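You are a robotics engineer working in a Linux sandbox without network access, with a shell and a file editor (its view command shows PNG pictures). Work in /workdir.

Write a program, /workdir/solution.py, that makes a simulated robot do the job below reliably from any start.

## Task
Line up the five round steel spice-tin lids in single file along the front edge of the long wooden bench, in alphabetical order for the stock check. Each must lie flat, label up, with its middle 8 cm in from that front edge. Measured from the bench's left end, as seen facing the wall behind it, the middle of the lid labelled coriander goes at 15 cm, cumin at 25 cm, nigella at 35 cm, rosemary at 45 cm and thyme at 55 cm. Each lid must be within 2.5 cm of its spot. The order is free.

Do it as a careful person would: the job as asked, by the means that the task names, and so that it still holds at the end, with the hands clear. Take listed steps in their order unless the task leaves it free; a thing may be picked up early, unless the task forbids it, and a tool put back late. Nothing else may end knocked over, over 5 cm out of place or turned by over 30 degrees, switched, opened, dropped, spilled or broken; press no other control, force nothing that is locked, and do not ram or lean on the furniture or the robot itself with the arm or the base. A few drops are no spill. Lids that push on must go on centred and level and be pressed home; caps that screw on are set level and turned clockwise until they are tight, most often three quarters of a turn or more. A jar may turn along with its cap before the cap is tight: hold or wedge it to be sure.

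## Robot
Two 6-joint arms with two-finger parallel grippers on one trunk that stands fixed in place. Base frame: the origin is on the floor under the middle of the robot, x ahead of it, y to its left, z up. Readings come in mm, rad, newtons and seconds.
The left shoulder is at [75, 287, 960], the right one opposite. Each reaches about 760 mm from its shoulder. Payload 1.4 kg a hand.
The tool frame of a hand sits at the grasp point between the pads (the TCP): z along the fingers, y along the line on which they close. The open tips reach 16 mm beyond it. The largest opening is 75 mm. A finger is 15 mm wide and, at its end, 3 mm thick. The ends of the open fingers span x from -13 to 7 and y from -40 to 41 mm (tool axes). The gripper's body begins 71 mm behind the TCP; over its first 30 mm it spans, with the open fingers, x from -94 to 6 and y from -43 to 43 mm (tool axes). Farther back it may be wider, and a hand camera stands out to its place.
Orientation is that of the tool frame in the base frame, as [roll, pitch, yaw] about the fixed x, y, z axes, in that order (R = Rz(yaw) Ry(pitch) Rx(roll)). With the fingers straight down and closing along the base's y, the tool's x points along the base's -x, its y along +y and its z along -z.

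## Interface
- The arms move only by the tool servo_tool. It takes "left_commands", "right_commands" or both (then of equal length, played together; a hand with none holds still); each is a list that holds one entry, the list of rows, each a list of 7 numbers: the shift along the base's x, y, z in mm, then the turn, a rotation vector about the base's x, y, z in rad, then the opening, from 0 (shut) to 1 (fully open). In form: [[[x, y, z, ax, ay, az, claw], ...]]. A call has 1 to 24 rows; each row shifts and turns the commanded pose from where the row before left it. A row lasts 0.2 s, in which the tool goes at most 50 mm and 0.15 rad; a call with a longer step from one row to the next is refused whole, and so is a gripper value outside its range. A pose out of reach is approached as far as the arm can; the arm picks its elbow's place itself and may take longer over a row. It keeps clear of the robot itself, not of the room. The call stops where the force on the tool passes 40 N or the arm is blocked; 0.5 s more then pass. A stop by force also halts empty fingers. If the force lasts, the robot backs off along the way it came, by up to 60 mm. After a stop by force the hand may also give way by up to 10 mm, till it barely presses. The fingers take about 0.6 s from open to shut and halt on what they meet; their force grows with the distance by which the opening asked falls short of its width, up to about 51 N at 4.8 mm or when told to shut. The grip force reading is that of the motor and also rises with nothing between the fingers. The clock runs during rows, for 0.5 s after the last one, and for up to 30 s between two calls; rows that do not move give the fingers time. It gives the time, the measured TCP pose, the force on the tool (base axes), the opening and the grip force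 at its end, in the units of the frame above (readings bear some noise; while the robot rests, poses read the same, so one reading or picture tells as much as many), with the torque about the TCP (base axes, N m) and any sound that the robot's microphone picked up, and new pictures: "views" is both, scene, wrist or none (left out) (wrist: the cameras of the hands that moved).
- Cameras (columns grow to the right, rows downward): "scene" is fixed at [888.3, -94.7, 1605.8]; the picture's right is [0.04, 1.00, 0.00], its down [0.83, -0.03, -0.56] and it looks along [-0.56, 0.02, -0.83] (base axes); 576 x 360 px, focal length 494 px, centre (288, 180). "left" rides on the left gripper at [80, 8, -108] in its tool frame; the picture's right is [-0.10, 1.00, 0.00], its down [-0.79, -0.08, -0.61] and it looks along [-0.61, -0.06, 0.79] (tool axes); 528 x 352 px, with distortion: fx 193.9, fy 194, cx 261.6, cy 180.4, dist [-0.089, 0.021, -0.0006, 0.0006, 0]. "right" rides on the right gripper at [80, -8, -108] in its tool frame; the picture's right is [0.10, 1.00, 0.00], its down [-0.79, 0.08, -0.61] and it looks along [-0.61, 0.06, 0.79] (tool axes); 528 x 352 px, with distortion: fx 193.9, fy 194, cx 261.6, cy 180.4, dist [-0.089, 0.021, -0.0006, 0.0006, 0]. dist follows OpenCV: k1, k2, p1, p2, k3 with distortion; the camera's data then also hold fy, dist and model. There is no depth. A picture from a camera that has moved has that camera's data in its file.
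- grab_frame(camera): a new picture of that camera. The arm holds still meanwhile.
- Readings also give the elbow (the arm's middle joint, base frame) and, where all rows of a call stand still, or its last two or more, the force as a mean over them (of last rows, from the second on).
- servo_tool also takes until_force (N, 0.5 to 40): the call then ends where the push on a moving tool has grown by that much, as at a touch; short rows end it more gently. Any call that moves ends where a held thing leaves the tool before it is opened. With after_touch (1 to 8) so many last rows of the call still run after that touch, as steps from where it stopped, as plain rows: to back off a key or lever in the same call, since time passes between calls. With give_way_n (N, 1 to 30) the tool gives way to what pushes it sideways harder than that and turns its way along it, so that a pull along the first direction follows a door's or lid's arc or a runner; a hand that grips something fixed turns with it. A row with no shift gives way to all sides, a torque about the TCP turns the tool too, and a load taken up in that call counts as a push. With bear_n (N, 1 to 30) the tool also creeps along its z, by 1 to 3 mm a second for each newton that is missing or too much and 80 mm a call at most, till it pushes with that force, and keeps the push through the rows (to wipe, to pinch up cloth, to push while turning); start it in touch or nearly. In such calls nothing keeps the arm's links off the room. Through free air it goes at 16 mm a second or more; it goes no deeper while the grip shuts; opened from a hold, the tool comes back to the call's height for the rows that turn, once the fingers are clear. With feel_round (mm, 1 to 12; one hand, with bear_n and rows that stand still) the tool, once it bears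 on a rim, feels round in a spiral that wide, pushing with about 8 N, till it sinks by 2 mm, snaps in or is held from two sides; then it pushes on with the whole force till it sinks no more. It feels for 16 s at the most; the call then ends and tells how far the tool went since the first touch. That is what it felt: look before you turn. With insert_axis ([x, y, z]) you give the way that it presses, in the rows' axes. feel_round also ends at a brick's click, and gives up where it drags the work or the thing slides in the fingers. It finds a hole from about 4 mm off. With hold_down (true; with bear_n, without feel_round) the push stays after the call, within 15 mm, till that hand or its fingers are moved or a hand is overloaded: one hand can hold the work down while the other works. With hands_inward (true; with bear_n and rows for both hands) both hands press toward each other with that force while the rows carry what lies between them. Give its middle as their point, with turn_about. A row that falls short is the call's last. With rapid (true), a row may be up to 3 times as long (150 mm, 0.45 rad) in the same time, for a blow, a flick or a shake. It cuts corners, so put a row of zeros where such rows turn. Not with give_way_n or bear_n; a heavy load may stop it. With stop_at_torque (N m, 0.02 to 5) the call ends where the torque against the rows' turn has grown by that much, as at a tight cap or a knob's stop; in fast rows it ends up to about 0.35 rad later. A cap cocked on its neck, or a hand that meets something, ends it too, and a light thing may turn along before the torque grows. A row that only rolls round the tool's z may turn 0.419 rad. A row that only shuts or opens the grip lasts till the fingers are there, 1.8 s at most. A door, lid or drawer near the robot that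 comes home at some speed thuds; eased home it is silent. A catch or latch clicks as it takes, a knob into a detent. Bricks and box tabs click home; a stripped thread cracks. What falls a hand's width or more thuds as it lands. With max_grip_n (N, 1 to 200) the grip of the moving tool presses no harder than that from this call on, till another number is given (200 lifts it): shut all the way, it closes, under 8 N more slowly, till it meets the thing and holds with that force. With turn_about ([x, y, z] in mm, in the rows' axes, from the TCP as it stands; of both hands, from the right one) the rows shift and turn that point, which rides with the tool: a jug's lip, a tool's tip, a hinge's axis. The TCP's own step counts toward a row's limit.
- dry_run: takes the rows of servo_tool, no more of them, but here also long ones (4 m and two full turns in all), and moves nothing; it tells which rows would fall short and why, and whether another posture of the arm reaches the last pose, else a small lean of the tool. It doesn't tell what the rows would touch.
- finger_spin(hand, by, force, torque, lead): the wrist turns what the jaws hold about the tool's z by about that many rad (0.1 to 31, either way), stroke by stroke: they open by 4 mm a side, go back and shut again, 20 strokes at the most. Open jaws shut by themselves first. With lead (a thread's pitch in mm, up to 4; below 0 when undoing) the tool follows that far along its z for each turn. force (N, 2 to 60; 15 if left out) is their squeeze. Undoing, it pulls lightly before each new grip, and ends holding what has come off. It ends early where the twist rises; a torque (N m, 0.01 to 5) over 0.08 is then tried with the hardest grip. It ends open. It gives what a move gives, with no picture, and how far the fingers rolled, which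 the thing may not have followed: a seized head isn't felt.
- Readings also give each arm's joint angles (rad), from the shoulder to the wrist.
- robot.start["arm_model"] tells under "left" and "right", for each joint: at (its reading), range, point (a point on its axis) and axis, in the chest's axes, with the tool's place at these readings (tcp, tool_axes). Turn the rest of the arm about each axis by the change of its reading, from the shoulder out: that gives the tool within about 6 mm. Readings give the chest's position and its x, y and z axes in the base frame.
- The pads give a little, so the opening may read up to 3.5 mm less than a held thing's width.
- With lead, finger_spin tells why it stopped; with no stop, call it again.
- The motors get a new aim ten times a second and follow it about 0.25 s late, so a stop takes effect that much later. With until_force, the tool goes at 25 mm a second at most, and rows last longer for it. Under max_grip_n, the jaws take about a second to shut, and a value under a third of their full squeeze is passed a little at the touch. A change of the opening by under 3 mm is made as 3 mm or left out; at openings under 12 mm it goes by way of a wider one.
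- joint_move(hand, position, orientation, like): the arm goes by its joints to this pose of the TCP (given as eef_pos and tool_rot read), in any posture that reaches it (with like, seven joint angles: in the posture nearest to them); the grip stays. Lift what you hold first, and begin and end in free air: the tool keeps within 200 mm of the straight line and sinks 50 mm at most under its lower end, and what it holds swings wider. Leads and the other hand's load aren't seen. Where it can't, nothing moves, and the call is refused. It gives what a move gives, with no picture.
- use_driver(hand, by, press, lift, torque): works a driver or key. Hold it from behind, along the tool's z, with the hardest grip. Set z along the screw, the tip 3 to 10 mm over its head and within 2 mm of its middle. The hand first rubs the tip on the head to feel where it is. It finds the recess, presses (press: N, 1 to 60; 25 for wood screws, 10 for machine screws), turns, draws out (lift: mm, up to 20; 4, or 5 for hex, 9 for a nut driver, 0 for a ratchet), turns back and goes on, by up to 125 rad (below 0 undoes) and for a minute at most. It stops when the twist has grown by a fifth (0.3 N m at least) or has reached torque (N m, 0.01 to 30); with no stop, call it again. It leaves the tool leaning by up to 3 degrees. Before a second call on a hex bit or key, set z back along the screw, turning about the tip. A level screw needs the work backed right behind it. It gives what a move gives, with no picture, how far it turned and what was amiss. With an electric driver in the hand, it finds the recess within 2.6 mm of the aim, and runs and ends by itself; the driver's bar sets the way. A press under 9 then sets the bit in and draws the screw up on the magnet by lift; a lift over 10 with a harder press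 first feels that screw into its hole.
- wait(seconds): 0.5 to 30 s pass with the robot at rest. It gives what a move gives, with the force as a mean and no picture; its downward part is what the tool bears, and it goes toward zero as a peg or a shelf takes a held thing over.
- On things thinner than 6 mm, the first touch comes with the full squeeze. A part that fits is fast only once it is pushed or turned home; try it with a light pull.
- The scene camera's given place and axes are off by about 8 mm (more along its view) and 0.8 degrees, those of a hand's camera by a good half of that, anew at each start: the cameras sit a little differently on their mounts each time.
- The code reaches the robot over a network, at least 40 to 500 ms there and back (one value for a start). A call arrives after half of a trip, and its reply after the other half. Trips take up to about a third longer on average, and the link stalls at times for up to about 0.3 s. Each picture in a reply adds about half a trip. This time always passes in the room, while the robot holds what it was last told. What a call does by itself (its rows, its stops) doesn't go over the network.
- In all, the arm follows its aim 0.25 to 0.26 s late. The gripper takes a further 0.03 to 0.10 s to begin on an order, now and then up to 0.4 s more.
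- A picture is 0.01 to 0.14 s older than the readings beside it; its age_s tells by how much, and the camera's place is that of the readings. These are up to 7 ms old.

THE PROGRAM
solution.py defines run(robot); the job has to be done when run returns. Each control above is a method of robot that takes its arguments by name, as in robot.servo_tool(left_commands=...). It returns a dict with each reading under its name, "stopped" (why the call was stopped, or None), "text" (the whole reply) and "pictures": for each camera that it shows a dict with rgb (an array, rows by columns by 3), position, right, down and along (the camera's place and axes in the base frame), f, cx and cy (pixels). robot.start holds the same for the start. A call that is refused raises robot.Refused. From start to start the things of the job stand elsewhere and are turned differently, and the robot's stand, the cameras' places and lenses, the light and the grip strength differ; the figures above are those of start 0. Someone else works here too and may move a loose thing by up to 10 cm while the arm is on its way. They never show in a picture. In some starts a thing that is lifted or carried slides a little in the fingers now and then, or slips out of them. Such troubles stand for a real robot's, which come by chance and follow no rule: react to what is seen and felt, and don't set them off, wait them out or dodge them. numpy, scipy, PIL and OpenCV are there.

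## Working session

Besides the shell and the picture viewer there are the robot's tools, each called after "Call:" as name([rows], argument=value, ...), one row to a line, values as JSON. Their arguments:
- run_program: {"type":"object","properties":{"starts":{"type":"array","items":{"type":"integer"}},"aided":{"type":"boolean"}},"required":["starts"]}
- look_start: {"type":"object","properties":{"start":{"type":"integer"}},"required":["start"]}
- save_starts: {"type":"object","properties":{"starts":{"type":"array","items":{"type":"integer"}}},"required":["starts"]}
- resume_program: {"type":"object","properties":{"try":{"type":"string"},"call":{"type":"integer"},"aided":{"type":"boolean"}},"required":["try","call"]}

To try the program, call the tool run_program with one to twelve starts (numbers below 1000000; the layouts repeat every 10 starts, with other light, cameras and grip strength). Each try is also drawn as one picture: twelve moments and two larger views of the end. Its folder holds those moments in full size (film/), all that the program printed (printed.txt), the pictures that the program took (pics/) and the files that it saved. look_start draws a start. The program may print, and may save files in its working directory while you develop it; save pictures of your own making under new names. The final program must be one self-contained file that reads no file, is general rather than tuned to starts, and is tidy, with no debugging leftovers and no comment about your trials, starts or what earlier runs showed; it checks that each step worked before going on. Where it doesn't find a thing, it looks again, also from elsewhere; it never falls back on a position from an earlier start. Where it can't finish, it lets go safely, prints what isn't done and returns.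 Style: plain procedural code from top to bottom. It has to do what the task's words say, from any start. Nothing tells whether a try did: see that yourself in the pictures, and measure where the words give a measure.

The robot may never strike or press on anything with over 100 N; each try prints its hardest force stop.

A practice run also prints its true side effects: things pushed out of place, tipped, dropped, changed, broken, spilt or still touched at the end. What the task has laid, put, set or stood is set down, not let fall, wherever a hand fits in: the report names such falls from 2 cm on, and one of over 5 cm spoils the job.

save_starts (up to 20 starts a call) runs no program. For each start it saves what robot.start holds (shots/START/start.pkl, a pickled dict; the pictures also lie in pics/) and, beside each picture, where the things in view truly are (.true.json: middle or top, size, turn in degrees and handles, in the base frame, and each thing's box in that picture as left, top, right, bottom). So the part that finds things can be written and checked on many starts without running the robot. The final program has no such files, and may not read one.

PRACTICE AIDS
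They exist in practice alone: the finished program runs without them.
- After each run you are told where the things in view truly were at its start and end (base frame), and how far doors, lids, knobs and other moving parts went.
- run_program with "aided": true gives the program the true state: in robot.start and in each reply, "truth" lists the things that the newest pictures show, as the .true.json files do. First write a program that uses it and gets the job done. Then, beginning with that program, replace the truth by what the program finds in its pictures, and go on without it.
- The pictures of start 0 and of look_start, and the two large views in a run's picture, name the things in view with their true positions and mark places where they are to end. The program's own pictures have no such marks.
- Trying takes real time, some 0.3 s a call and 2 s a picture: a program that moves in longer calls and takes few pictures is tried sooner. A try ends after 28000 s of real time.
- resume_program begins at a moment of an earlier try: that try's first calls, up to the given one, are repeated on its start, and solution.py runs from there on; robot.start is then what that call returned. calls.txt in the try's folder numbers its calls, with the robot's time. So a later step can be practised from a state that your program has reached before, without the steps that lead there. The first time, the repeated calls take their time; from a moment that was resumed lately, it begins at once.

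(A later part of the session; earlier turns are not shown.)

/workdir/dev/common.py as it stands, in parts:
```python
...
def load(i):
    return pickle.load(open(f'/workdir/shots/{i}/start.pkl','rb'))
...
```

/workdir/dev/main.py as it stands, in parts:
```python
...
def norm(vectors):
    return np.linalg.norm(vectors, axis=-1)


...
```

```bash
cd /workdir; sed -n 420,933p dev/main.py
```

```text
    slopes = np.arange(-0.5, 0.5, 0.005)
    table = [cv2.warpAffine(votes, np.array([[1, 0, 0], [2 * slope, 1, slope * ys[0] / 2]]), votes.shape[::-1],
                            flags=cv2.WARP_INVERSE_MAP | cv2.INTER_LINEAR).sum(1) for slope in slopes]
    i, j = np.unravel_index(np.argmax(table), np.shape(table))
    line = np.array([slopes[i], xs[j]])
    near = np.abs(xs[:, None] - np.polyval(line, ys)) < 7
    found = (fall * near).sum(0) > 0.05
    if found.sum() < 30:
        return None
    floor = np.median(pale[np.roll(near, -8, axis=0) & found])
    rise = np.maximum(gaussian_filter1d(red * (1 - np.exp(pale - floor)), 1.0, axis=0, order=1), 0) * near
    edge = xs @ rise ** 2 / ((rise ** 2).sum(0) + 1e-9)
    for allowed in (8, 4, 2.5):
        use = found & (np.abs(edge - np.polyval(line, ys)) < allowed)
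        if use.sum() < 25:
            return None
        line = np.polyfit(ys[use], edge[use], 1)
    return np.array([line[1], 0.0]), direction(-np.arctan(line[0]))


def left_end(view, top, origin, frame, start):
    """How far left of the origin the wood ends: the first sharp step across the grain after start."""
    lefts = np.arange(start, start + 1000, 1.5)
    points = origin + grid(np.arange(8, 240, 3.0), lefts) @ frame
    red, seen = sample(view, "red", points, top)
    pale, _ = sample(view, "pale", points, top)
    if not seen.any():
        return None
    after_wood = np.roll(gaussian_filter1d(pale, 2, axis=1), 8, axis=1) < np.percentile(pale[seen], 25) + 0.16
    usable = after_wood & (cv2.erode(seen.astype(np.uint8), np.ones((1, 13))) > 0)
    for lid in view["lids"]:
        usable &= norm(points - lid["xy"]) > LID_RADIUS + 12
    steps = [np.ma.median(np.ma.array(gaussian_filter1d(layer, 1.5, axis=1, order=1), mask=~usable), axis=0).filled(0)
             for layer in (np.log(np.maximum(red, 0) + 10), 2 * pale)]
    strength = np.hypot(*steps) * (usable.sum(0) >= 18)
    for k in range(8, len(lefts) - 4):
        if strength[k] > 0.03 and strength[k] == strength[k - 4:k + 5].max():
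            return lefts[k]
    return None


def on_bench(world, along, inset):
    """The place that far from the bench's left end and in from its front edge."""
    return world["corner"] + np.array([inset, -along]) @ world["frame"]


# ---------------------------------------------------------------- moving

def tool_axes(heading, tilt):
    """Fingers closing level, leaning forward from straight down by tilt, facing heading."""
    return turn([0, 0, heading]) @ turn([0, -tilt, 0]) @ np.diag([-1.0, 1.0, -1.0])


def stance(world, xy, height, heading, tilt):
    """A pose of the fingertips, at a height over the bench."""
    return np.append(xy, world["top"] + height), tool_axes(heading, tilt)


def motor_pose(hand, pose):
    """What the readings say when the hand really is in this pose."""
    return pose[0] - shift_at(hand, pose[0]), pose[1] @ hand["twist"].T


def pose_of(world, hand):
    """Where the hand really is."""
    tip, axes = read_pose(world, hand)
    return tip + shift_at(hand, tip), axes @ hand["twist"]


def tip_of(world, hand):
    return pose_of(world, hand)[0]


def bearing(hand, xy):
    return angle_of(xy[:2] - hand["base"][:2])


def reaches(hand, pose):
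    tip, axes = motor_pose(hand, pose)
    wrist = tip + axes @ (WRIST - TIP)
    outward = direction(bearing(hand, wrist))
    link = np.array([axes[:2, 2] @ outward, axes[2, 2]])
    arm = np.array([norm((wrist - hand["base"])[:2]) - SHOULDER_OFFSET, wrist[2] - hand["base"][2]])
    return norm(arm - WRIST_LINK * link / norm(link)) < ARM_LENGTH


def least_tilt(world, hand, xy, height, heading, least):
    """The smallest tilt from least on with which the hand gets there, or None."""
    for tilt in np.arange(least, MOST_TILT, 0.01):
        if reaches(hand, stance(world, xy, height, heading, tilt)):
            return tilt
    return None


def send(world, hand, rows):
    for first in range(0, len(rows), 24):
        part = [[float(value) for value in row] + [hand["opening"]] for row in rows[first:first + 24]]
        world["reply"] = world["robot"].servo_tool(**{hand["name"] + "_commands": [part]}, max_grip_n=GRIP_FORCE)
        if world["reply"]["stopped"]:
            return False
    return True


def move(world, hand, poses, step=35.0):
    """Go through these poses, reckoned from where the hand is read to be. False if it was stopped."""
    tip, axes = read_pose(world, hand)
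    rows = []
    for pose in poses:
        next_tip, next_axes = motor_pose(hand, pose)
        shift = (next_tip - next_axes @ TIP) - (tip - axes @ TIP)
        spin = turn_vector(next_axes @ axes.T)
        count = int(max(norm(shift) / step, norm(spin) / 0.12)) + 1
        rows += [np.append(shift, spin) / count] * count
        tip, axes = next_tip, next_axes
    return send(world, hand, rows + [np.zeros(6)])


def is_at(world, hand, pose, allowed):
    """Whether the tips are within allowed (ahead, sideways, up) of the pose."""
    sideways = pose[1][:, 1]
    frame = np.array([np.cross(sideways, [0, 0, 1]), sideways, [0, 0, 1]])
    return np.all(np.abs(frame @ (tip_of(world, hand) - pose[0])) < allowed)


def settle(world, hand, pose, allowed, tries):
    """Work off the joints' friction with further small moves. False if one was stopped."""
    for _ in range(tries):
        if is_at(world, hand, pose, allowed):
            break
        if not move(world, hand, [pose], 8.0):
            return False
    return True


def set_fingers(world, hand, opening):
    hand["opening"] = opening
    send(world, hand, [np.zeros(6)] * 3)


def borne(world, hand):
    """The upward force on the hand."""
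    return world["reply"][hand["name"] + "_force"][2]


def holds_lid(world, hand):
    return 2 * LID_RADIUS - 12 < world["reply"][hand["name"] + "_gripper_width"] < 2 * LID_RADIUS + 5


def swing(world, hand, end, last_radius):
    """Poses that take the drawn-in hand round its own base, well over the bench, to a bearing."""
    start = bearing(hand, tip_of(world, hand))
    count = int(abs(end - start) / 0.4) + 2
    return [stance(world, hand["base"][:2] + radius * direction(angle), 150, angle, (radius - 250) / 250)
            for angle, radius in zip(np.linspace(start, end, count), np.linspace(290, last_radius, count))]


def go_out(world, hand, pose):
    for other in world["hands"]:
        if other is not hand:
            park(world, other)
    way = swing(world, hand, bearing(hand, pose[0]), 320)[1:] if hand["parked"] else []
    hand["parked"] = False
    return move(world, hand, way + [pose])


def park(world, hand):
    """Draw the hand in and turn it aside, out of the scene camera's way and the other arm's."""
    for _ in range(3):
        if hand["parked"]:
            return
        tip, axes = pose_of(world, hand)
        way = swing(world, hand, 0.8 * np.sign(hand["base"][1]), 250)
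        if tip[2] < world["top"] + 50:
            back = -12 * np.append(direction(bearing(hand, tip)), 0)
            way = [(tip + back + [0, 0, 30], axes), (tip + 3 * back + [0, 0, 65], axes)] + way
        hand["parked"] = move(world, hand, way) and norm(tip_of(world, hand) - way[-1][0]) < 40


# ---------------------------------------------------------------- keeping track of the lids

def note_lids(world, view):
    """Bring the list of lids up to date with a picture, and add up what their labels seem to say."""
    world["looks"] += 1
    for lid in view["lids"]:
        known = min(world["lids"], key=lambda known: norm(known["xy"] - lid["xy"]), default=None)
        if known is None or norm(known["xy"] - lid["xy"]) > 30:
            if lid["sharpness"] < 0.2:
                continue
            known = {"evidence": np.zeros(len(NAMES)), "moves": 0, "fails": [], "xy": lid["xy"]}
            world["lids"].append(known)
        if lid["sharpness"] > 0.2:
            known["xy"] = lid["xy"]
        known["seen"] = world["looks"]
        if "hand" in view and lid["sharpness"] > 0.34 and lid["matches"].max() > 0.88:
            fit = -np.log(1.01 - np.clip(lid["matches"], 0, 1) ** 2)
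            known["evidence"] += fit - fit.max()
    world["lids"] = [lid for lid in world["lids"]
                     if lid["seen"] == world["looks"] or not is_bare(view, lid["xy"], world["top"])]
    world["lids"] = sorted(world["lids"], key=lambda lid: -lid["seen"])[:len(NAMES)]


def name_lids(world):
    """Give each lid a different name, and note by how much that beats any other name for it."""
    lids = world["lids"]
    ways = sorted(itertools.permutations(range(len(NAMES)), len(lids)),
                  key=lambda way: -sum(lid["evidence"][word] for lid, word in zip(lids, way)))
    for k, lid in enumerate(lids):
        rival = next(way for way in ways if way[k] != ways[0][k])
        lid["name"] = NAMES[ways[0][k]]
        lid["lead"] = sum(one["evidence"][a] - one["evidence"][b] for one, a, b in zip(lids, ways[0], rival))


def nearer_hand(world, xy):
    return min(world["hands"], key=lambda hand: norm(hand["base"][:2] - xy))


def look_from(world, hand, xy, height, heading, tilt):
    """A hand picture with the fingertips there, or as near to there as the arm gets."""
    while least_tilt(world, hand, xy, height, heading, tilt) is None:
        xy = xy - 20 * direction(bearing(hand, xy))
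    go_out(world, hand, stance(world, xy, height, heading, least_tilt(world, hand, xy, height, heading, tilt)))
    return hand_view(world, hand)


def look_at(world, xy, slant=0.0):
    hand = nearer_hand(world, xy)
    heading = bearing(hand, xy) + slant
    note_lids(world, look_from(world, hand, xy - 30 * direction(heading), 75, heading, 0.25))


def survey(world):
    """Find and name all lids, with closer looks where the scene camera leaves doubt."""
    for hand in world["hands"]:
        park(world, hand)
    note_lids(world, scene_view(world))
    for along, height in itertools.product((550, 750, 350, 150), (110, 160)):
        if len(world["lids"]) < len(NAMES):
            xy = on_bench(world, along, 110)
            note_lids(world, look_from(world, nearer_hand(world, xy), xy, height, angle_of(world["frame"][0]), 0.25))
    for slant in (0.0, 0.0, 0.0, 0.4, -0.4, 0.4, -0.4, 0.0):
        name_lids(world)
        doubtful = [lid for lid in world["lids"] if lid["lead"] < SURE]
        if doubtful:
            look_at(world, max(doubtful, key=lambda lid: lid["evidence"].min())["xy"], slant)
    name_lids(world)


# ---------------------------------------------------------------- taking bearings

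def first_scene(world):
    """Find lids in the scene picture, and the bench's height from their size."""
    hand_height = min(read_pose(world, hand)[0][2] for hand in world["hands"])
    picture = world["reply"]["pictures"]["scene"]
    for drop in (150, 50, 280, 150, 400):
        view = make_view(picture)
        view["prior"] = (view["pos"], view["axes"], view["pos"], *SCENE_SLACK)
        find_lids(view, hand_height - drop)
        if len(view["lids"]) >= 2:
            world["top"] = fit_views([view], [], hand_height - drop, 100.0)
            find_lids(view, world["top"])
            return view
        picture = grab(world, "scene")
    return None


def take_bearings(world):
    """Set up the map: the bench's height, front edge and left end, and both hands' errors."""
    scene = world["scene"] = first_scene(world)
    if scene is None:
        return False
    world["lids"] = scene["lids"]
    xs, ys = np.transpose([lid["xy"] for lid in scene["lids"]])
    views = []
    for hand, y in zip(world["hands"][::-1], (np.clip(ys.min() + 80, -450, 0), np.clip(ys.max() - 60, 0, 450))):
        for before, height in ((90, 115), (30, 80)):
            views.append(look_from(world, hand, np.array([np.median(xs) - before, y]), height, 0.0, 0.3))
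    for view in views:
        view["hand"]["errors"] = []
        expect_camera(view, np.zeros(3), view["hand"]["twist"], WIDE_SLACK)
    world["top"] = fit_views([scene] + views, [link for view in views for link in view["links"]], world["top"], 30.0)
    world["lids"] = []
    for view in [scene] + views:
        find_lids(view, world["top"])
        note_lids(world, view)
        if view.get("links"):
            learn_errors(view)
    return find_corner(world, scene, views[-1])


def find_corner(world, scene, view):
    """Find the front edge, and look along the bench with the left hand till two pictures agree on its end."""
    left = world["hands"][0]
    places = np.array([lid["xy"] for lid in scene["lids"]])
    edge = front_edge(scene, world["top"], places[:, 0].max())
    for back in (150, 200, 100):
        if edge is None:
            xy = np.array([places[:, 0].min() - back, 150.0])
            edge = front_edge(look_from(world, left, xy, 120, -1.2, 0.15), world["top"], places[:, 0].max())
    if edge is None:
        return False
    origin, inward = edge
    frame = world["frame"] = np.array([inward, [-inward[1], inward[0]]])
    start = np.median((places - origin) @ frame[1])
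    ends = [end for end in [left_end(scene, world["top"], origin, frame, start)] if end is not None]
    for shift in (0, 120, 240, 60, 180, None):
        end = left_end(view, world["top"], origin, frame, start)
        if end is not None and any(-8 < other - end < 25 for other in ends):
            world["corner"] = origin + end * frame[1]
            return True
        ends += [] if end is None else [end]
        if shift is not None:
            aside = np.clip(ends[-1] - 220 + shift / 4 if ends else start + 150 + shift, 100, 600)
            view = look_from(world, left, origin + np.array([100, aside]) @ frame, 110, angle_of(inward), 0.25)
    return False


# ---------------------------------------------------------------- planning a move

def spot_of(world, lid):
    return on_bench(world, SPOTS[lid["name"]], INSET)


def miss_of(world, lid):
    return norm(lid["xy"] - spot_of(world, lid))


def best_grip(world, hand, xy, others, prefer=0.0):
    """(cost, heading, tilt) of the best way to have the fingers round a lid there, or None."""
    ways = []
    for slant in np.radians(np.arange(-60, 61, 10)):
        heading = bearing(hand, xy) + slant
        tilt = least_tilt(world, hand, xy, GRIP_HEIGHT, heading, LEAST_TILT)
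        if tilt is not None:
            frame = np.array([direction(heading), direction(heading + np.pi / 2)])
            low_parts = grid([-25.0, -10.0, 0.0, 12.0], [-43.0, 43.0])
            if tilt > CAMERA_LOW_TILT:
                low_parts = np.vstack([low_parts, grid([-165.0, -140.0], [-25.0, 25.0])])
            room = gap(xy + low_parts @ frame, others) - LID_RADIUS
            cost = 20 * abs(slant - prefer) + 100 * (tilt - LEAST_TILT) + 6 * max(10 - room, 0)
            ways.append((cost, heading, tilt))
    return min(ways, default=None)


def best_route(world, hand, start, end, others, tilt):
    """(cost, waypoints, height) of a way for the held lid: low and round the others, else over them."""
    routes = [(60.0, [end], 36.0)]
    vias = [on_bench(world, along, inset) for along in range(75, 800, 25) for inset in range(60, 200, 20)]
    for via in [(start + end) / 2] + vias:
        detour = norm(via - start) + norm(end - via) - norm(end - start)
        if detour < 150 and reaches(hand, stance(world, via, 20, bearing(hand, via), tilt)):
            room = gap(np.vstack([np.linspace(start, via, 30), np.linspace(via, end, 30)]), others)
            if room > 76:
                routes.append((0.1 * detour + max(88 - room, 0), [via, end], 19.0))
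    return min(routes, key=lambda route: route[0])


def plan_carry(world, lid, end):
    """The best way for either hand to carry the lid to that place, or None."""
    others = [other["xy"] for other in world["lids"] if other is not lid]
    plans = []
    for hand in world["hands"]:
        pick = best_grip(world, hand, lid["xy"], others, (0.0, 0.0, 0.35, -0.35)[len(lid["fails"]) % 4])
        put = best_grip(world, hand, end, others)
        if pick and put and gap(end, others) > 74:
            tilt = max(pick[2], put[2])
            cost, route, height = best_route(world, hand, lid["xy"], end, others, tilt)
            cost += pick[0] + put[0] + 0.01 * norm(lid["xy"] - hand["base"][:2]) + 20 * lid["fails"].count(hand["name"])
            plans.append({"cost": cost, "lid": lid, "hand": hand, "tilt": tilt, "headings": (pick[1], put[1]),
                          "route": route, "height": height})
    return min(plans, key=lambda plan: plan["cost"], default=None)


def plan_move(world, waiting):
    """Take a lid to its spot; failing that, to a place on the row that frees a spot or suits the other hand."""
    plans = [plan for plan in (plan_carry(world, lid, spot_of(world, lid)) for lid in waiting) if plan]
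    if not plans:
        for lid, along in itertools.product(waiting, range(100, 800, 50)):
            spare, spot = on_bench(world, along, INSET), spot_of(world, lid)
            wanted = [spot_of(world, other) for other in waiting if other is not lid]
            others = [other["xy"] for other in world["lids"] if other is not lid]
            onward = [max(a[0], b[0]) for a, b in ((best_grip(world, hand, spare, others), best_grip(world, hand, spot, []))
                                                   for hand in world["hands"]) if a and b]
            helps = gap(spot, others) > 74 or gap(lid["xy"], wanted) <= 74 < gap(spare, wanted)
            plan = plan_carry(world, lid, spare) if onward and helps and gap(spare, others) > 85 else None
            if plan:
                plan["cost"] += min(onward)
                plans.append(plan)
    return min(plans, key=lambda plan: plan["cost"], default=None)


# ---------------------------------------------------------------- carrying a lid

def line_up(world, hand, lid, heading, tilt):
    """Come down before the lid by sight till the open fingers are in line with it."""
    ahead, sideways = direction(heading), direction(heading + np.pi / 2)
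    planned = lid["xy"]
    if not go_out(world, hand, stance(world, planned - 42 * ahead, 62, heading, tilt)):
        return False
    for look in range(6):
        note_lids(world, hand_view(world, hand))
        if lid["seen"] != world["looks"] or norm(lid["xy"] - planned) > 15:
            return False
        if look > 0 and abs((tip_of(world, hand)[:2] - lid["xy"]) @ sideways) < 1.3 + 0.3 * look:
            return True
        hover = stance(world, lid["xy"] - 26 * ahead, 25, heading, tilt)
        if not (move(world, hand, [hover], 12.0) and settle(world, hand, hover, (4, 0.8, 4), 5)):
            return False
    return False


def pick_up(world, hand, lid, heading, tilt):
    """Bring the fingers round the lid, just clear of the bench, and shut them."""
    if not line_up(world, hand, lid, heading, tilt):
        return False
    height = GRIP_HEIGHT
    for _ in range(4):
        grip = stance(world, lid["xy"] - 2 * direction(heading), height, heading, tilt)
        if not move(world, hand, [grip], 7.0):
            return False
        if tip_of(world, hand)[2] > world["top"] + LID_HEIGHT - 4:
            if borne(world, hand) > 10:
                return False
        elif borne(world, hand) > 4.5:
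            height = GRIP_HEIGHT + 2.5
        if is_at(world, hand, grip, (4, 2.5, 1.8)):
            break
    set_fingers(world, hand, 0.0)
    return holds_lid(world, hand)


def set_down(world, hand, pose):
    """Lower the held lid until it is at the pose's height or the bench bears it, and let go."""
    for _ in range(5):
        before = tip_of(world, hand)[2] - pose[0][2]
        if before < 2 or not holds_lid(world, hand) or not move(world, hand, [pose], 6.0):
            break
        after = tip_of(world, hand)[2] - pose[0][2]
        if after < 9 and (before - after < 1 or borne(world, hand) > 2.8):
            break
    set_fingers(world, hand, 1.0)


def carry(world, plan):
    """Pick the lid up, take it along its route and set it down. False if a step didn't work."""
    lid, hand, tilt, height = plan["lid"], plan["hand"], plan["tilt"], plan["height"]
    first, last = plan["headings"]
    if not pick_up(world, hand, lid, first, tilt):
        set_fingers(world, hand, 1.0)
        return False
    gripped = tip_of(world, hand)
    offset = (lid["xy"] - gripped[:2]) @ direction(first)
    lifted = stance(world, gripped[:2], height, first, tilt)
    route = [stance(world, xy - offset * direction(heading), height, heading, tilt)
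             for xy, heading in zip(plan["route"], np.linspace(first, last, len(plan["route"]) + 1)[1:])]
    arrived = (move(world, hand, [lifted], 8.0) and settle(world, hand, lifted, (9, 9, 4), 2) and holds_lid(world, hand)
               and move(world, hand, route, 18.0) and settle(world, hand, route[-1], (3, 2, 9), 3))
    arrived = arrived and holds_lid(world, hand)
    tip, axes = route[-1] if arrived else pose_of(world, hand)
    set_down(world, hand, (np.append(tip[:2], gripped[2] - 1.5), axes))
    lid["xy"] = tip_of(world, hand)[:2] + offset * direction(last)
    return arrived


# ---------------------------------------------------------------- the job

def misplaced(world):
    return [lid for lid in world["lids"] if miss_of(world, lid) > (WELL_PLACED if lid["moves"] < 3 else ACCEPTABLE)]


def line_up_lids(world):
    """Move lids till the row is right. Gives what isn't done, or None."""
    if not take_bearings(world):
        return "the lids and the bench's corner were not found; nothing was moved"
    proofread = False
    for _ in range(MAX_ROUNDS):
        survey(world)
        waiting = [lid for lid in misplaced(world) if lid["lead"] > SURE / 4]
        if waiting:
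            plan = plan_move(world, waiting)
            if plan is None:
                break
            if carry(world, plan):
                plan["lid"]["moves"] += 1
            else:
                plan["lid"]["fails"].append(plan["hand"]["name"])
        elif proofread:
            break
        else:
            for along in (200, 350, 500):
                look_at(world, on_bench(world, along, INSET))
            proofread = True
    else:
        survey(world)
    placed = [lid["name"] for lid in world["lids"] if miss_of(world, lid) < ACCEPTABLE and lid["lead"] > SURE / 4]
    missing = [name for name in NAMES if name not in placed]
    return "not at their spots: " + ", ".join(missing) if missing else None


def run(robot):
    chest = np.array(robot.start["chest position"], float)
    hands = [{"name": name, "base": chest + np.array(robot.start["arm_model"][name]["point"][0]) * [1, 1, 0],
              "errors": [], "drift": np.zeros((2, 3)), "twist": np.eye(3), "opening": 1.0, "parked": False}
             for name in ("left", "right")]
    world = {"robot": robot, "reply": robot.start, "hands": hands, "lids": [], "looks": 0}
    try:
        undone = line_up_lids(world)
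    except robot.Refused as refusal:
        undone = f"the robot refused a call ({refusal})"
    for hand in hands if "top" in world else []:
        if hand["opening"] < 1:
            tip, axes = pose_of(world, hand)
            set_down(world, hand, (np.append(tip[:2], world["top"] + GRIP_HEIGHT), axes))
        park(world, hand)
    print("Not done: " + undone if undone else "Done: all five lids lie at their spots.")
```

```bash
cd /workdir; cat dev/debug_tail.py; cat dev/build.py; cat dev/summ.py; cat dev/rep.py; ls; ls dev
```

```text
import pickle as _pk, time as _time
np.set_printoptions(precision=1, suppress=True, linewidth=200)
_log = open("debug.txt", "w"); _views = []; _W = {}
def _p(*a): print(*a, file=_log, flush=True)
def _wrap(name, after):
    f = globals()[name]
    def g(*a, **k):
        r = f(*a, **k); after(r, *a, **k); return r
    globals()[name] = g
def _t(w): return "%5.1f" % w["reply"]["time"]
def _a_move(r, w, h, poses, *a):
    n = h["name"]; p = poses[-1]; s = p[1][:, 1]; F = np.array([np.cross(s, [0, 0, 1]), s, [0, 0, 1]])
    _p(_t(w), "   move", n[0], len(poses), p[0] - [0, 0, w["top"]], "err", F @ (tip_of(w, h) - p[0]), "F", w["reply"][n + "_force"], "w", w["reply"][n + "_gripper_width"], w["reply"]["stopped"] or "")
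def _a_fing(r, w, h, o): _p(_t(w), "   fingers", o, w["reply"][h["name"] + "_gripper_width"], w["reply"][h["name"] + "_grasp_force"], "tip", tip_of(w, h) - [0, 0, w["top"]], w["reply"]["stopped"] or "")
def _desc(v): return " ".join("%s(%.0f,%.0f|%.2f %.2f %.2f)" % (NAMES[np.argmax(l["matches"])][:3], *l["xy"], l["sharpness"], l["matches"].max(), np.sort(l["matches"])[-2]) for l in v["lids"])
def _a_hv(v, w, h):
    _p(_t(w), "  view", h["name"][0], "links", len(v["links"]), "shift", shift_at(h, v["tip"]), "twist", np.degrees(turn_vector(h["twist"])), "tipcam", v["tip_in_camera"], _desc(v))
    _views.append({k: x for k, x in v.items() if k in ("pos", "axes", "focal", "middle", "dist", "lids", "tip", "tool", "mount", "tip_in_camera")} | {"top": w["top"], "open": np.packbits(v["open"]), "name": h["name"], "t": w["reply"]["time"]})
def _a_sv(v, w): _p(_t(w), "  scene", _desc(v))
def _a_survey(r, w): _p(_t(w), "SURVEY", " ".join("%s(%.0f,%.0f miss %.0f lead %.1f)" % (l["name"][:3], *l["xy"], miss_of(w, l), l["lead"]) for l in w["lids"]))
def _a_plan(p, w, waiting): _p(_t(w), "PLAN", p and (p["lid"]["name"], p["hand"]["name"], round(p["cost"]), np.degrees([p["tilt"], *p["headings"]]), np.array(p["route"]).ravel(), p["height"]))
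def _a_carry(r, w, p): _p(_t(w), "CARRY", p["lid"]["name"], r)
def _a_bear(r, w): _p(_t(w), "BEARINGS", r, "top", w.get("top"), "corner", w.get("corner"), "angle", np.degrees(angle_of(w["frame"][0])))
for _n, _f in dict(move=_a_move, set_fingers=_a_fing, hand_view=_a_hv, scene_view=_a_sv, survey=_a_survey, plan_move=_a_plan, carry=_a_carry, take_bearings=_a_bear,
                   lock_on=lambda r, w, v: _p("  lock_on", len(v["lids"])), left_end=lambda r, *a: _p("  left_end", r), first_scene=lambda v, w: _p("first", w.get("top"), v and _desc(v))).items(): _wrap(_n, _f)
_run = run
def run(robot):
    try: _run(robot)
    finally: _pk.dump(_views, open("views.pkl", "wb"))
import sys,pickle,cv2,numpy as np
T=pickle.load(open('/workdir/dev/TT.pkl','rb'));S=" .:-=+*#%@";L=['PRINTS = {']
for n in sorted(T):
    im=cv2.GaussianBlur(T[n].astype(np.float32),(0,0),.8)
    u=(np.arange(48)-23.5)*3.2+103.5;v=(np.arange(17)-8)*3.2+103.5
    w=1-cv2.remap(im,*[a.astype(np.float32) for a in np.meshgrid(u,v)],cv2.INTER_LINEAR)
    w=np.clip(np.round((w-.015)/(w.max()-.015)*9),0,9).astype(int)
    L.append(f'    "{n}": [');L+=['        "'+''.join(S[c] for c in r)+'",' for r in w];L.append('    ],')
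L.append('}')
src=open('/workdir/dev/main.py').read().replace('#WORDS#','\n'.join(L))
open('/workdir/dev/sol.py','w').write(src)
open('/workdir/solution.py','w').write(src+(open('/workdir/dev/debug_tail.py').read() if 'debug' in sys.argv else ''))
import sys,glob,re
for d in sorted(glob.glob('/workdir/runs/%s_start*'%sys.argv[1]),key=lambda d:int(d.split('start')[-1])):
    L=open(d+'/debug.txt').read().splitlines()
    b=[l for l in L if 'BEARINGS' in l]
    c=[(l.split()[2][:3]+('' if l.split()[3]=='True' else '!')) for l in L if 'CARRY' in l]
    v=[l for l in L if ' view ' in l]
    n=[int(l.split('links')[1].split()[0]) for l in v]
    print(d.split('/')[-1],re.sub(r'(\.\d)\d+',r'\1',b[0][15:]) if b else None,'|',' '.join(c[:14]),'| views',len(v),'links0',n.count(0),'links1',n.count(1),'stops',sum(bool(re.search(r'w [\d.]+ \S',l)) for l in L if ' move ' in l))
import sys,json,glob; sys.path.insert(0,'/workdir/dev')
from sol import *
np.set_printoptions(precision=1,suppress=True,linewidth=200)
def pic(f):
    p=json.load(open(f[:-4]+'.json'));p['rgb']=cv2.imread(f)[:,:,::-1];return p
def desc(v): return " ".join("%s(%.0f,%.0f|%.2f r%.1f %.2f)" % (NAMES[np.argmax(l["matches"])][:3], *l["xy"], l["sharpness"], np.trace(l['warp'])*16.5,l["matches"].max()) for l in v["lids"])
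if __name__=='__main__':
  import time
  for f in ('004','052','124'):
    for top in (803,820):
      for pitch in (-8,-4,0,4,8):
        v=make_view(pic(f'/workdir/runs/006_start5/pics/{f}_right.png'));v['axes']=v['axes']@turn([np.radians(pitch),0,0])
        t=time.time();find_lids(v,top);print(f,top,pitch,'%.2fs'%(time.time()-t),desc(v))
dev
pics
runs
shots
solution.py
start0
D.pkl
TT.pkl
TT0.pkl
acc.pkl
build.py
common.py
debug_tail.py
edge1.py
edge2.py
edge3.py
false1.py
kin.py
lab1.py
lab2.py
lib0.py
m0.png
m10.png
main.py
main_v1.py
miss.py
mont.py
mont2.py
o.png
o1.py
picks.py
pnp.py
pnp.txt
read1.py
read2.py
read3.py
read4.py
rep.py
rows.pkl
scene1.py
sol.py
summ.py
t.png
t1.py
t2.py
tile.py
tip1.py
tip2.py
vis.py
w.png
wall1.py
```

```bash
cd /workdir; ls shots | head -30; python3 - <<'E'
import json,glob,pickle,numpy as np
for s in range(10):
    fs=glob.glob(f'/workdir/shots/{s}/**/*scene*.true.json',recursive=True)
    if not fs: print(s,'none'); continue
    t=json.load(open(fs[0]))
    st=pickle.load(open(f'/workdir/shots/{s}/start.pkl','rb'))
    if s==0: print(json.dumps(t)[:1800]); print(st['arm_model']['left']['point'][0],st['arm_model']['right']['point'][0])
E
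```

```text
0
1
10
11
12
13
14
15
16
17
18
19
2
3
4
5
6
7
8
9
{"time_s": 0.0, "things": [{"name": "coriander tin lid", "centre": [530.0, -57.0, 827.0], "size": [66.0, 69.0, 14.0], "yaw": 180.0, "tilt": 0, "foot_top_z": [820.0, 834.0], "box": [289, 246, 328, 285]}, {"name": "long bench", "top": [480.0, -450.0, 820.0], "size": [200.0, 1400.0], "yaw": 180.0}, {"name": "cumin tin lid", "centre": [570.0, 53.0, 827.0], "size": [66.0, 69.0, 14.0], "yaw": 180.0, "tilt": 0, "foot_top_z": [820.0, 834.0], "box": [356, 265, 397, 306]}, {"name": "nigella tin lid", "centre": [530.0, -227.0, 827.0], "size": [66.0, 69.0, 14.0], "yaw": 180.0, "tilt": 0, "foot_top_z": [820.0, 834.0], "box": [188, 249, 228, 288]}, {"name": "rosemary tin lid", "centre": [590.0, -142.0, 827.0], "size": [66.0, 69.0, 14.0], "yaw": 180.0, "tilt": 0, "foot_top_z": [820.0, 834.0], "box": [237, 280, 279, 322]}, {"name": "thyme tin lid", "centre": [540.0, -347.0, 827.0], "size": [66.0, 69.0, 14.0], "yaw": 180.0, "tilt": 0, "foot_top_z": [820.0, 834.0], "box": [115, 256, 157, 296]}]}
[60.0, 300.0, -40.9] [60.0, -300.0, -40.9]
```

View /workdir/start0/pics/000_scene.png

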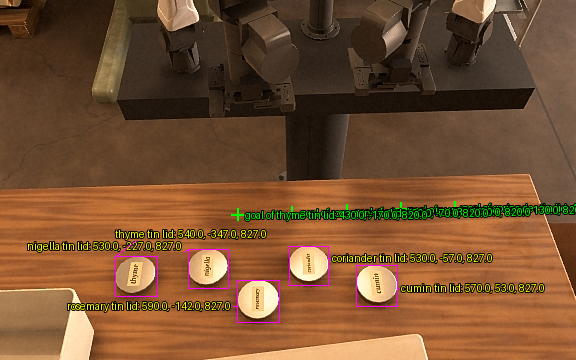

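```bash
cd /workdir; python3 - <<'E'
import json,glob,pickle,numpy as np
for s in range(10):
    fs=glob.glob(f'/workdir/shots/{s}/**/*scene*.true.json',recursive=True)
    t=json.load(open(fs[0]))
    st=pickle.load(open(f'/workdir/shots/{s}/start.pkl','rb'))
    out=[]
    for x in t['things']:
        if 'lid' in x['name']:
            c=np.array(x['centre'][:2]);out.append('%s(%d,%d|%d)'%(x['name'][:3],*c,min(np.linalg.norm(c-[60,300]),np.linalg.norm(c-[60,-300]))))
        else: out.append(str((x['name'],x.get('top',x.get('centre')))))
    print(s,st['chest position'],' '.join(out))
E
python3 - <<'E'
import cv2,numpy as np,glob
ims=[cv2.imread(glob.glob(f'/workdir/shots/{s}/**/*scene.png',recursive=True)[0]) for s in range(1,10)]
cv2.imwrite('/workdir/dev/o.png',np.vstack([np.hstack(ims[i:i+3]) for i in (0,3,6)]))
E
```

```text
0 [-0.0, -0.0, 960.0] cor(530,-57|529) ('long bench', [480.0, -450.0, 820.0]) cum(570,53|566) nig(530,-227|475) ros(590,-142|553) thy(540,-347|482)
1 [0.0, -0.2, 960.1] cor(580,79|565) ('long bench', [530.0, -450.0, 820.0]) cum(620,189|570) nig(580,-91|560) ros(640,-6|650) thy(590,-211|537)
2 [-0.1, -0.2, 959.9] cor(580,155|539) ('long bench', [530.0, -450.0, 820.0]) cum(620,265|561) nig(580,-15|592) ros(640,70|623) thy(590,-135|555)
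3 [0.0, 0.1, 959.9] cor(530,193|482) ('long bench', [480.0, -400.0, 820.0]) cum(570,303|510) nig(530,23|545) ros(590,108|563) thy(540,-97|521)
4 [-0.0, -0.1, 960.2] cor(530,-15|549) ('long bench', [480.0, -450.0, 820.0]) cum(570,95|549) nig(530,-185|483) ros(590,-100|566) thy(540,-305|480)
5 [-0.1, -0.0, 960.0] cor(530,237|474) ('long bench', [480.0, -400.0, 820.0]) cum(570,347|512) nig(530,67|524) ros(590,152|550) thy(540,-53|539)
6 [0.0, 0.0, 960.1] cor(580,55|574) ('long bench', [530.0, -450.0, 820.0]) cum(620,165|576) nig(580,-115|551) ros(640,-30|639) thy(590,-235|533)
7 [0.1, 0.1, 959.9] cor(530,270|470) ('long bench', [480.0, -400.0, 820.0]) cum(570,380|516) nig(530,100|510) ros(590,185|542) thy(540,-20|555)
8 [-0.2, -0.1, 959.9] cor(530,-125|501) ('long bench', [480.0, -500.0, 820.0]) cum(570,-15|584) nig(530,-295|470) ros(590,-210|537) thy(540,-415|493)
9 [0.0, 0.1, 959.9] cor(530,-7|553) ('long bench', [480.0, -400.0, 820.0]) cum(570,103|546) nig(530,-177|485) ros(590,-92|569) thy(540,-297|480)
```

View /workdir/dev/o.png

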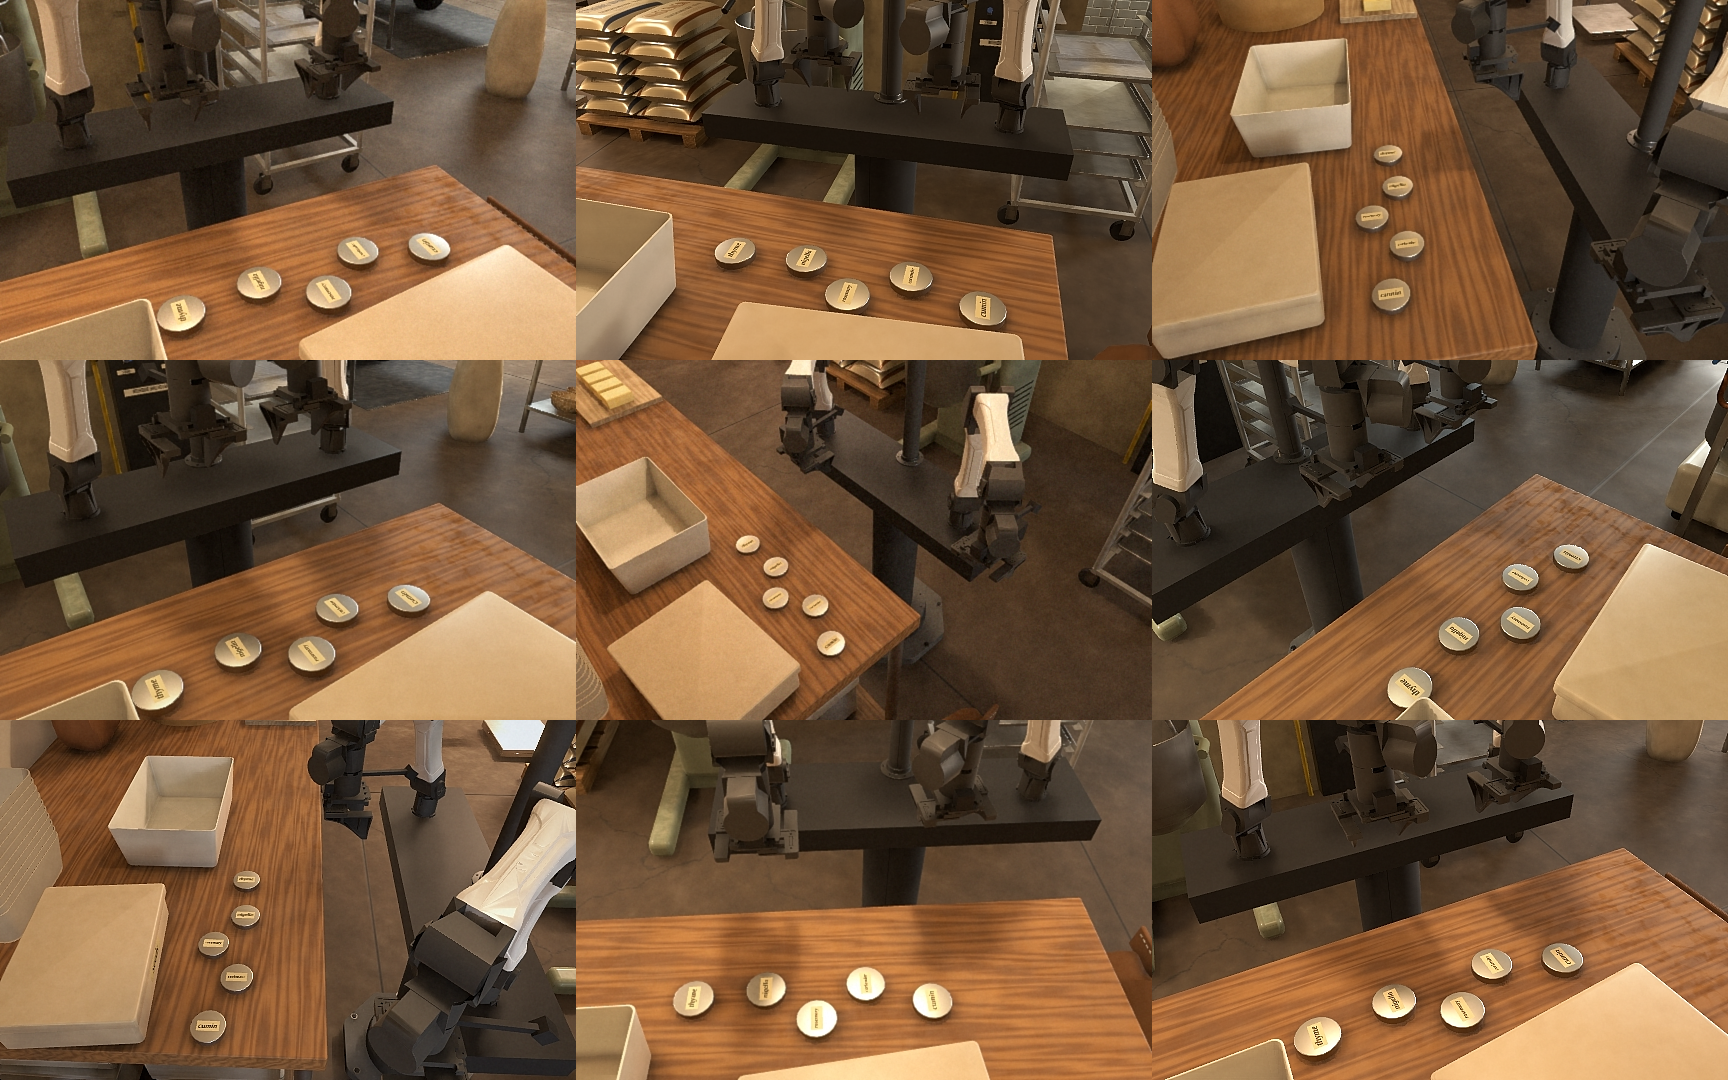

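```bash
cd /workdir; python3 dev/summ.py 008 | cut -c1-200; python3 dev/summ.py 009 | cut -c1-200; cat dev/miss.py; python3 dev/miss.py 009; ls runs/009_start30 runs/009_start30/pics | head -40; head -40 runs/009_start30/debug.txt | cut -c1-260
```

```text
008_start5 True top 809.1 corner [354.  440.8] angle 0.0 | cor nig thy cum ros | views 18 links0 0 links1 5 stops 0
008_start8 True top 813.3 corner [349.4 333.1] angle -0.2 | cor nig thy ros cum | views 22 links0 0 links1 0 stops 0
008_start10 True top 813.6 corner [331.9 370.6] angle 0.7 | nig thy cum cor cor ros | views 22 links0 0 links1 4 stops 0
008_start11 True top 816.0 corner [388.3 379.8] angle 0.9 | thy nig cor cum ros | views 17 links0 0 links1 4 stops 0
008_start12 True top 815.3 corner [391.5 374.4] angle 0.7 | cor thy nig cum ros | views 19 links0 0 links1 6 stops 0
008_start13 True top 816.3 corner [349.7 438.9] angle 0.3 | cor thy nig cum ros | views 18 links0 0 links1 2 stops 0
008_start14 True top 818.2 corner [347.1 384. ] angle 0.0 | nig thy cum ros cor | views 18 links0 0 links1 1 stops 0
008_start15 True top 814.2 corner [338.6 426.6] angle 0.5 | cor nig thy cum ros | views 19 links0 0 links1 6 stops 0
008_start16 True top 814.8 corner [403.3 380.8] angle -0.5 | thy nig cor cum ros | views 18 links0 0 links1 4 stops 0
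008_start17 True top 823.1 corner [350.1 431.5] angle -0.8 | cor nig thy cum ros | views 18 links0 0 links1 2 stops 0
008_start18 True top 817.0 corner [350.6 332.7] angle -0.2 | cor nig thy ros cum | views 20 links0 0 links1 2 stops 0
008_start19 True top 817.6 corner [354.1 434.9] angle 0.0 | cum nig thy cor ros | views 20 links0 0 links1 2 stops 0
009_start20 True top 812.7 corner [344.7 384.9] angle -0.3 | nig nig thy cum cor ros | views 21 links0 0 links1 5 stops 0
009_start21 True top 815.8 corner [404.8 378.8] angle -0.4 | thy nig cor cum ros | views 18 links0 0 links1 4 stops 0
009_start22 True top 815.3 corner [388.9 380.4] angle 0.7 | cor thy nig cum ros | views 19 links0 0 links1 5 stops 0
009_start23 True top 820.8 corner [354.5 435.9] angle -0.0 | cor thy nig cum ros | views 18 links0 0 links1 2 stops 0
009_start24 True top 817.6 corner [346.8 384.1] angle 0.0 | nig thy cum ros cor | views 19 links0 0 links1 0 stops 0
009_start25 True top 827.1 corner [350.7 438.2] angle -0.5 | cor nig thy cum ros | views 17 links0 0 links1 2 stops 0
009_start26 True top 822.0 corner [398.7 382.8] angle -0.5 | thy nig cor cum ros cum! | views 18 links0 0 links1 5 stops 0
009_start27 True top 818.5 corner [351.8 430.8] angle 0.5 | cor nig thy ros cum | views 17 links0 0 links1 4 stops 0
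009_start28 True top 816.8 corner [342.7 332.3] angle -0.0 | cor nig thy ros cum | views 19 links0 0 links1 1 stops 0
009_start29 True top 814.9 corner [350.8 435.6] angle 0.0 | cum nig thy cor ros | views 20 links0 0 links1 3 stops 0
009_start30 True top 821.8 corner [337.9 380.1] angle 0.6 | cum nig thy cor ros | views 22 links0 1 links1 4 stops 0
009_start31 True top 820.9 corner [394.2 383.3] angle 0.2 | thy nig cor cum ros | views 18 links0 0 links1 5 stops 0
import sys,glob,re,numpy as np
for d in sorted(glob.glob('/workdir/runs/%s_start*'%sys.argv[1]),key=lambda d:int(d.split('start')[-1])):
    L=open(d+'/debug.txt').read().splitlines();o=[];n=None
    for l in L:
        if 'CARRY' in l: n=l.split()[2][:3];ok=l.split()[3]=='True'
        if 'SURVEY' in l and n:
            m=re.search(n+r'\(\S+ miss (\d+)',l);o.append(n+('' if ok else '!')+(m.group(1) if m else '?'));n=None
    print(d.split('start')[-1],' '.join(o),end=' || ')
20 nig12 nig2 thy4 cum3 cor1 ros1 || 21 thy3 nig2 cor3 cum2 ros5 || 22 cor2 thy1 nig3 cum2 ros4 || 23 cor3 thy2 nig2 cum1 ros4 || 24 nig5 thy5 cum1 ros3 cor3 || 25 cor2 nig2 thy4 cum2 ros2 || 26 thy4 nig1 cor2 cum3 ros2 cum!3 || 27 cor1 nig3 thy5 ros5 cum9 || 28 cor3 nig4 thy2 ros4 cum1 || 29 cum3 nig3 thy3 cor9 ros3 || 30 cum5 nig3 thy1 cor3 ros2 || 31 thy1 nig1 cor3 cum4 ros2 || runs/009_start30:
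calls.txt
debug.txt
film
film.png
pics
printed.txt
solution.py
views.pkl

runs/009_start30/pics:
000_left.json
000_left.png
000_right.json
000_right.png
000_scene.json
000_scene.png
004_right.json
004_right.png
007_right.json
007_right.png
012_left.json
012_left.png
015_left.json
015_left.png
018_left.json
018_left.png
020_left.json
020_left.png
023_scene.json
023_scene.png
026_left.json
026_left.png
028_left.json
028_left.png
033_left.json
033_left.png
047_scene.json
047_scene.png
050_right.json
first 848.1255626613499 ros(575,-149|0.56 0.96 0.94) thy(529,-351|0.50 0.96 0.84) cum(552,42|0.50 0.96 0.88) cor(514,-67|0.49 0.96 0.93) nig(517,-234|0.50 0.95 0.89)
  9.1    move l 6 [234.2 479.2 150. ] err [-0.7 -0.7 -1. ] F [-0.7, -1.4, -1.2] w 75.0 
 11.3    move r 1 [ 438.6 -271.1  115. ] err [-3.5 -0.9  0.7] F [1.0, 0.6, 1.8] w 75.0 
  lock_on 4
 11.3   view r links 4 shift [-7.9 -8.2 34. ] twist [ 0.7 -2.1 -5.8] tipcam [  1.2 -14.7 139.8] thy(528,-352|0.48 0.97 0.91) nig(517,-234|0.49 0.96 0.91) cor(514,-65|0.36 0.95 0.91) cum(551,42|0.25 0.88 0.86)
 20.6    move r 1 [ 498.6 -271.1   80. ] err [-2.2  0.1  2.3] F [-5.8, -0.5, -1.2] w 75.0 
 20.6   view r links 5 shift [-12.4  -7.4  33.7] twist [ 0.5 -2.7 -5.9] tipcam [  1.5 -14.4 138.9] thy(528,-353|0.66 0.97 0.85) nig(517,-234|0.74 0.97 0.83) ros(575,-149|0.44 0.97 0.92) cor(514,-65|0.48 0.96 0.92) cor(552,44|0.31 0.90 0.89)
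 26.0    move r 4 [ 234.2 -479.4  150. ] err [ 7.9  4.9 -3.7] F [2.7, -0.9, -0.3] w 75.0 
 31.2    move l 5 [438.6   0.  115. ] err [1.1 0.5 5.4] F [2.8, -0.8, 2.0] w 75.0 
  lock_on 4
 31.2   view l links 4 shift [-12.6 -22.4  33.8] twist [ 0.3  0.7 -3.6] tipcam [  0.1 -19.  142.9] cum(552,41|0.43 0.95 0.94) cor(515,-69|0.50 0.95 0.94) ros(574,-148|0.35 0.93 0.90) ros(517,-231|0.39 0.83 0.77)
 41.7    move l 1 [498.6   0.   80. ] err [-5.   0.8 -1.9] F [-2.6, 1.6, 0.2] w 75.0 
 41.7   view l links 4 shift [-18.9 -15.3  31.7] twist [ 1.7 -0.3 -2.9] tipcam [  0.1 -19.  142.9] cor(514,-67|0.65 0.98 0.93) cum(552,43|0.56 0.98 0.92) ros(574,-149|0.39 0.95 0.91) nig(517,-234|0.41 0.93 0.90)
  left_end 372.6394000116414
  left_end None
 53.8    move l 1 [440.4 153.7 110. ] err [ 6.4  0.3 -7.7] F [4.6, -2.2, 1.2] w 75.0 
 53.8   view l links 1 shift [-7.4 -6.8 10.6] twist [ 1.8 -0.6 -2.4] tipcam [ -0.  -18.9 142.8] nig(526,-225|0.29 0.91 0.87)
  left_end 381.6394000116414
 56.4    move l 1 [440.  192.7 110. ] err [-4.  -0.4  1.5] F [0.3, -0.9, -0.7] w 75.0 
  lock_on 0
 56.4   view l links 0 shift [-7.7 -6.5 11.1] twist [ 1.8 -0.6 -2.4] tipcam [ -0.  -18.9 142.7] 
  left_end 380.1394000116414
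 56.4 BEARINGS True top 821.8158169517235 corner [337.9 380.1] angle 0.6358767193510522
 70.0    move l 4 [234.2 479.2 150. ] err [-0.4 -0.6  2. ] F [-0.5, -1.3, 0.0] w 75.0 
 70.0   scene ros(585,-141|0.56 0.96 0.94) cum(563,51|0.51 0.96 0.88) cor(524,-57|0.49 0.95 0.93) thy(537,-343|0.50 0.95 0.84) nig(526,-225|0.50 0.95 0.89)
 70.0 SURVEY cum(563,51 miss 163 lead 3.5) cor(524,-57 miss 307 lead 3.1) nig(526,-225 miss 276 lead 5.3) ros(585,-141 miss 177 lead 3.1) thy(537,-343 miss 208 lead 4.6)
 70.0 PLAN ('cumin', 'left', 6, array([ 32. , -26.3, -25.1]), array([491.9,  91.2, 420.7, 131. ]), 19.0)
 76.8    move l 5 [525.4  69.9  62. ] err [-0.7  1.7  4.6] F [2.3, -0.7, -0.5] w 75.0 
 76.8   view l links 2 shift [-8.9 -2.8  8.9] twist [ 1.2 -1.  -2.1] tipcam [  0.1 -18.9 143. ] cum(563,52|0.55 0.97 0.90) cor(524,-58|0.39 0.91 0.87)
 79.9    move l 1 [540.  63.  25.] err [-3.3  0.3 -2.1] F [-5.3, 3.0, 0.2] w 75.0 
 79.9   view l links 1 shift [-9.  -0.1  7.8] twist [ 1.  -1.6 -2. ] tipcam [  0.  -18.9 143.1] cum(563,51|0.48 0.92 0.88)
 82.3    move l 1 [540.   62.8  25. ] err [3.4 1.2 0.5] F [-4.6, 2.5, -0.4] w 75.0 
 83.3    move l 1 [540.   62.8  25. ] err [1.8 0.9 0.4] F [3.0, -1.6, 1.0] w 75.0 
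 84.3    move l 1 [540.   62.8  25. ] err [ 0.8  0.1 -0.3] F [1.2, 0.6, -0.4] w 75.0 
 84.3   view l links 2 shift [-9.1 -0.2  8.1] twist [ 1.  -1.3 -2. ] tipcam [  0.  -19.  143.1] cum(563,51|0.52 0.92 0.86) cor(524,-58|0.35 0.82 0.79)
 87.1    move l 1 [561.5  52.2   4.5] err [-4.3 -0.  -0.1] F [-5.7, 4.0, -0.9] w 75.0 
 88.2    move l 1 [561.5  52.2   4.5] err [-0.9 -0.   0.7] F [-5.0, 3.5, 0.0] w 75.0 
 90.0    fingers 0.0 67.3 24.2 tip [562.3  51.6   5.7] 
 91.2    move l 1 [562.3  51.6  19. ] err [-3.4 -0.1 -9.8] F [-5.0, 2.3, -2.4] w 67.3 
 92.5    move l 1 [562.3  51.6  19. ] err [ 1.  -0.  -0.9] F [4.3, -1.8, 0.0] w 67.3 
```

```bash
cd /workdir; grep -h PLAN runs/00[89]_start*/debug.txt | awk '{print $NF}' | sort | uniq -c; grep  PLAN runs/00[89]_start*/debug.txt | grep '36.0)' | cut -c1-200; cat runs/009_start30/printed.txt; tail -3 runs/009_start30/calls.txt
```

```text
    122 19.0)
      1 36.0)
runs/009_start26/debug.txt:242.5 PLAN ('cumin', 'left', 64, array([ 32. ,  13.9, -22. ]), array([476.2, 132.1]), 36.0)
Done: all five lids lie at their spots.
110 253.8 s grab_frame
111 259.7 s servo_tool
112 259.8 s grab_frame
```

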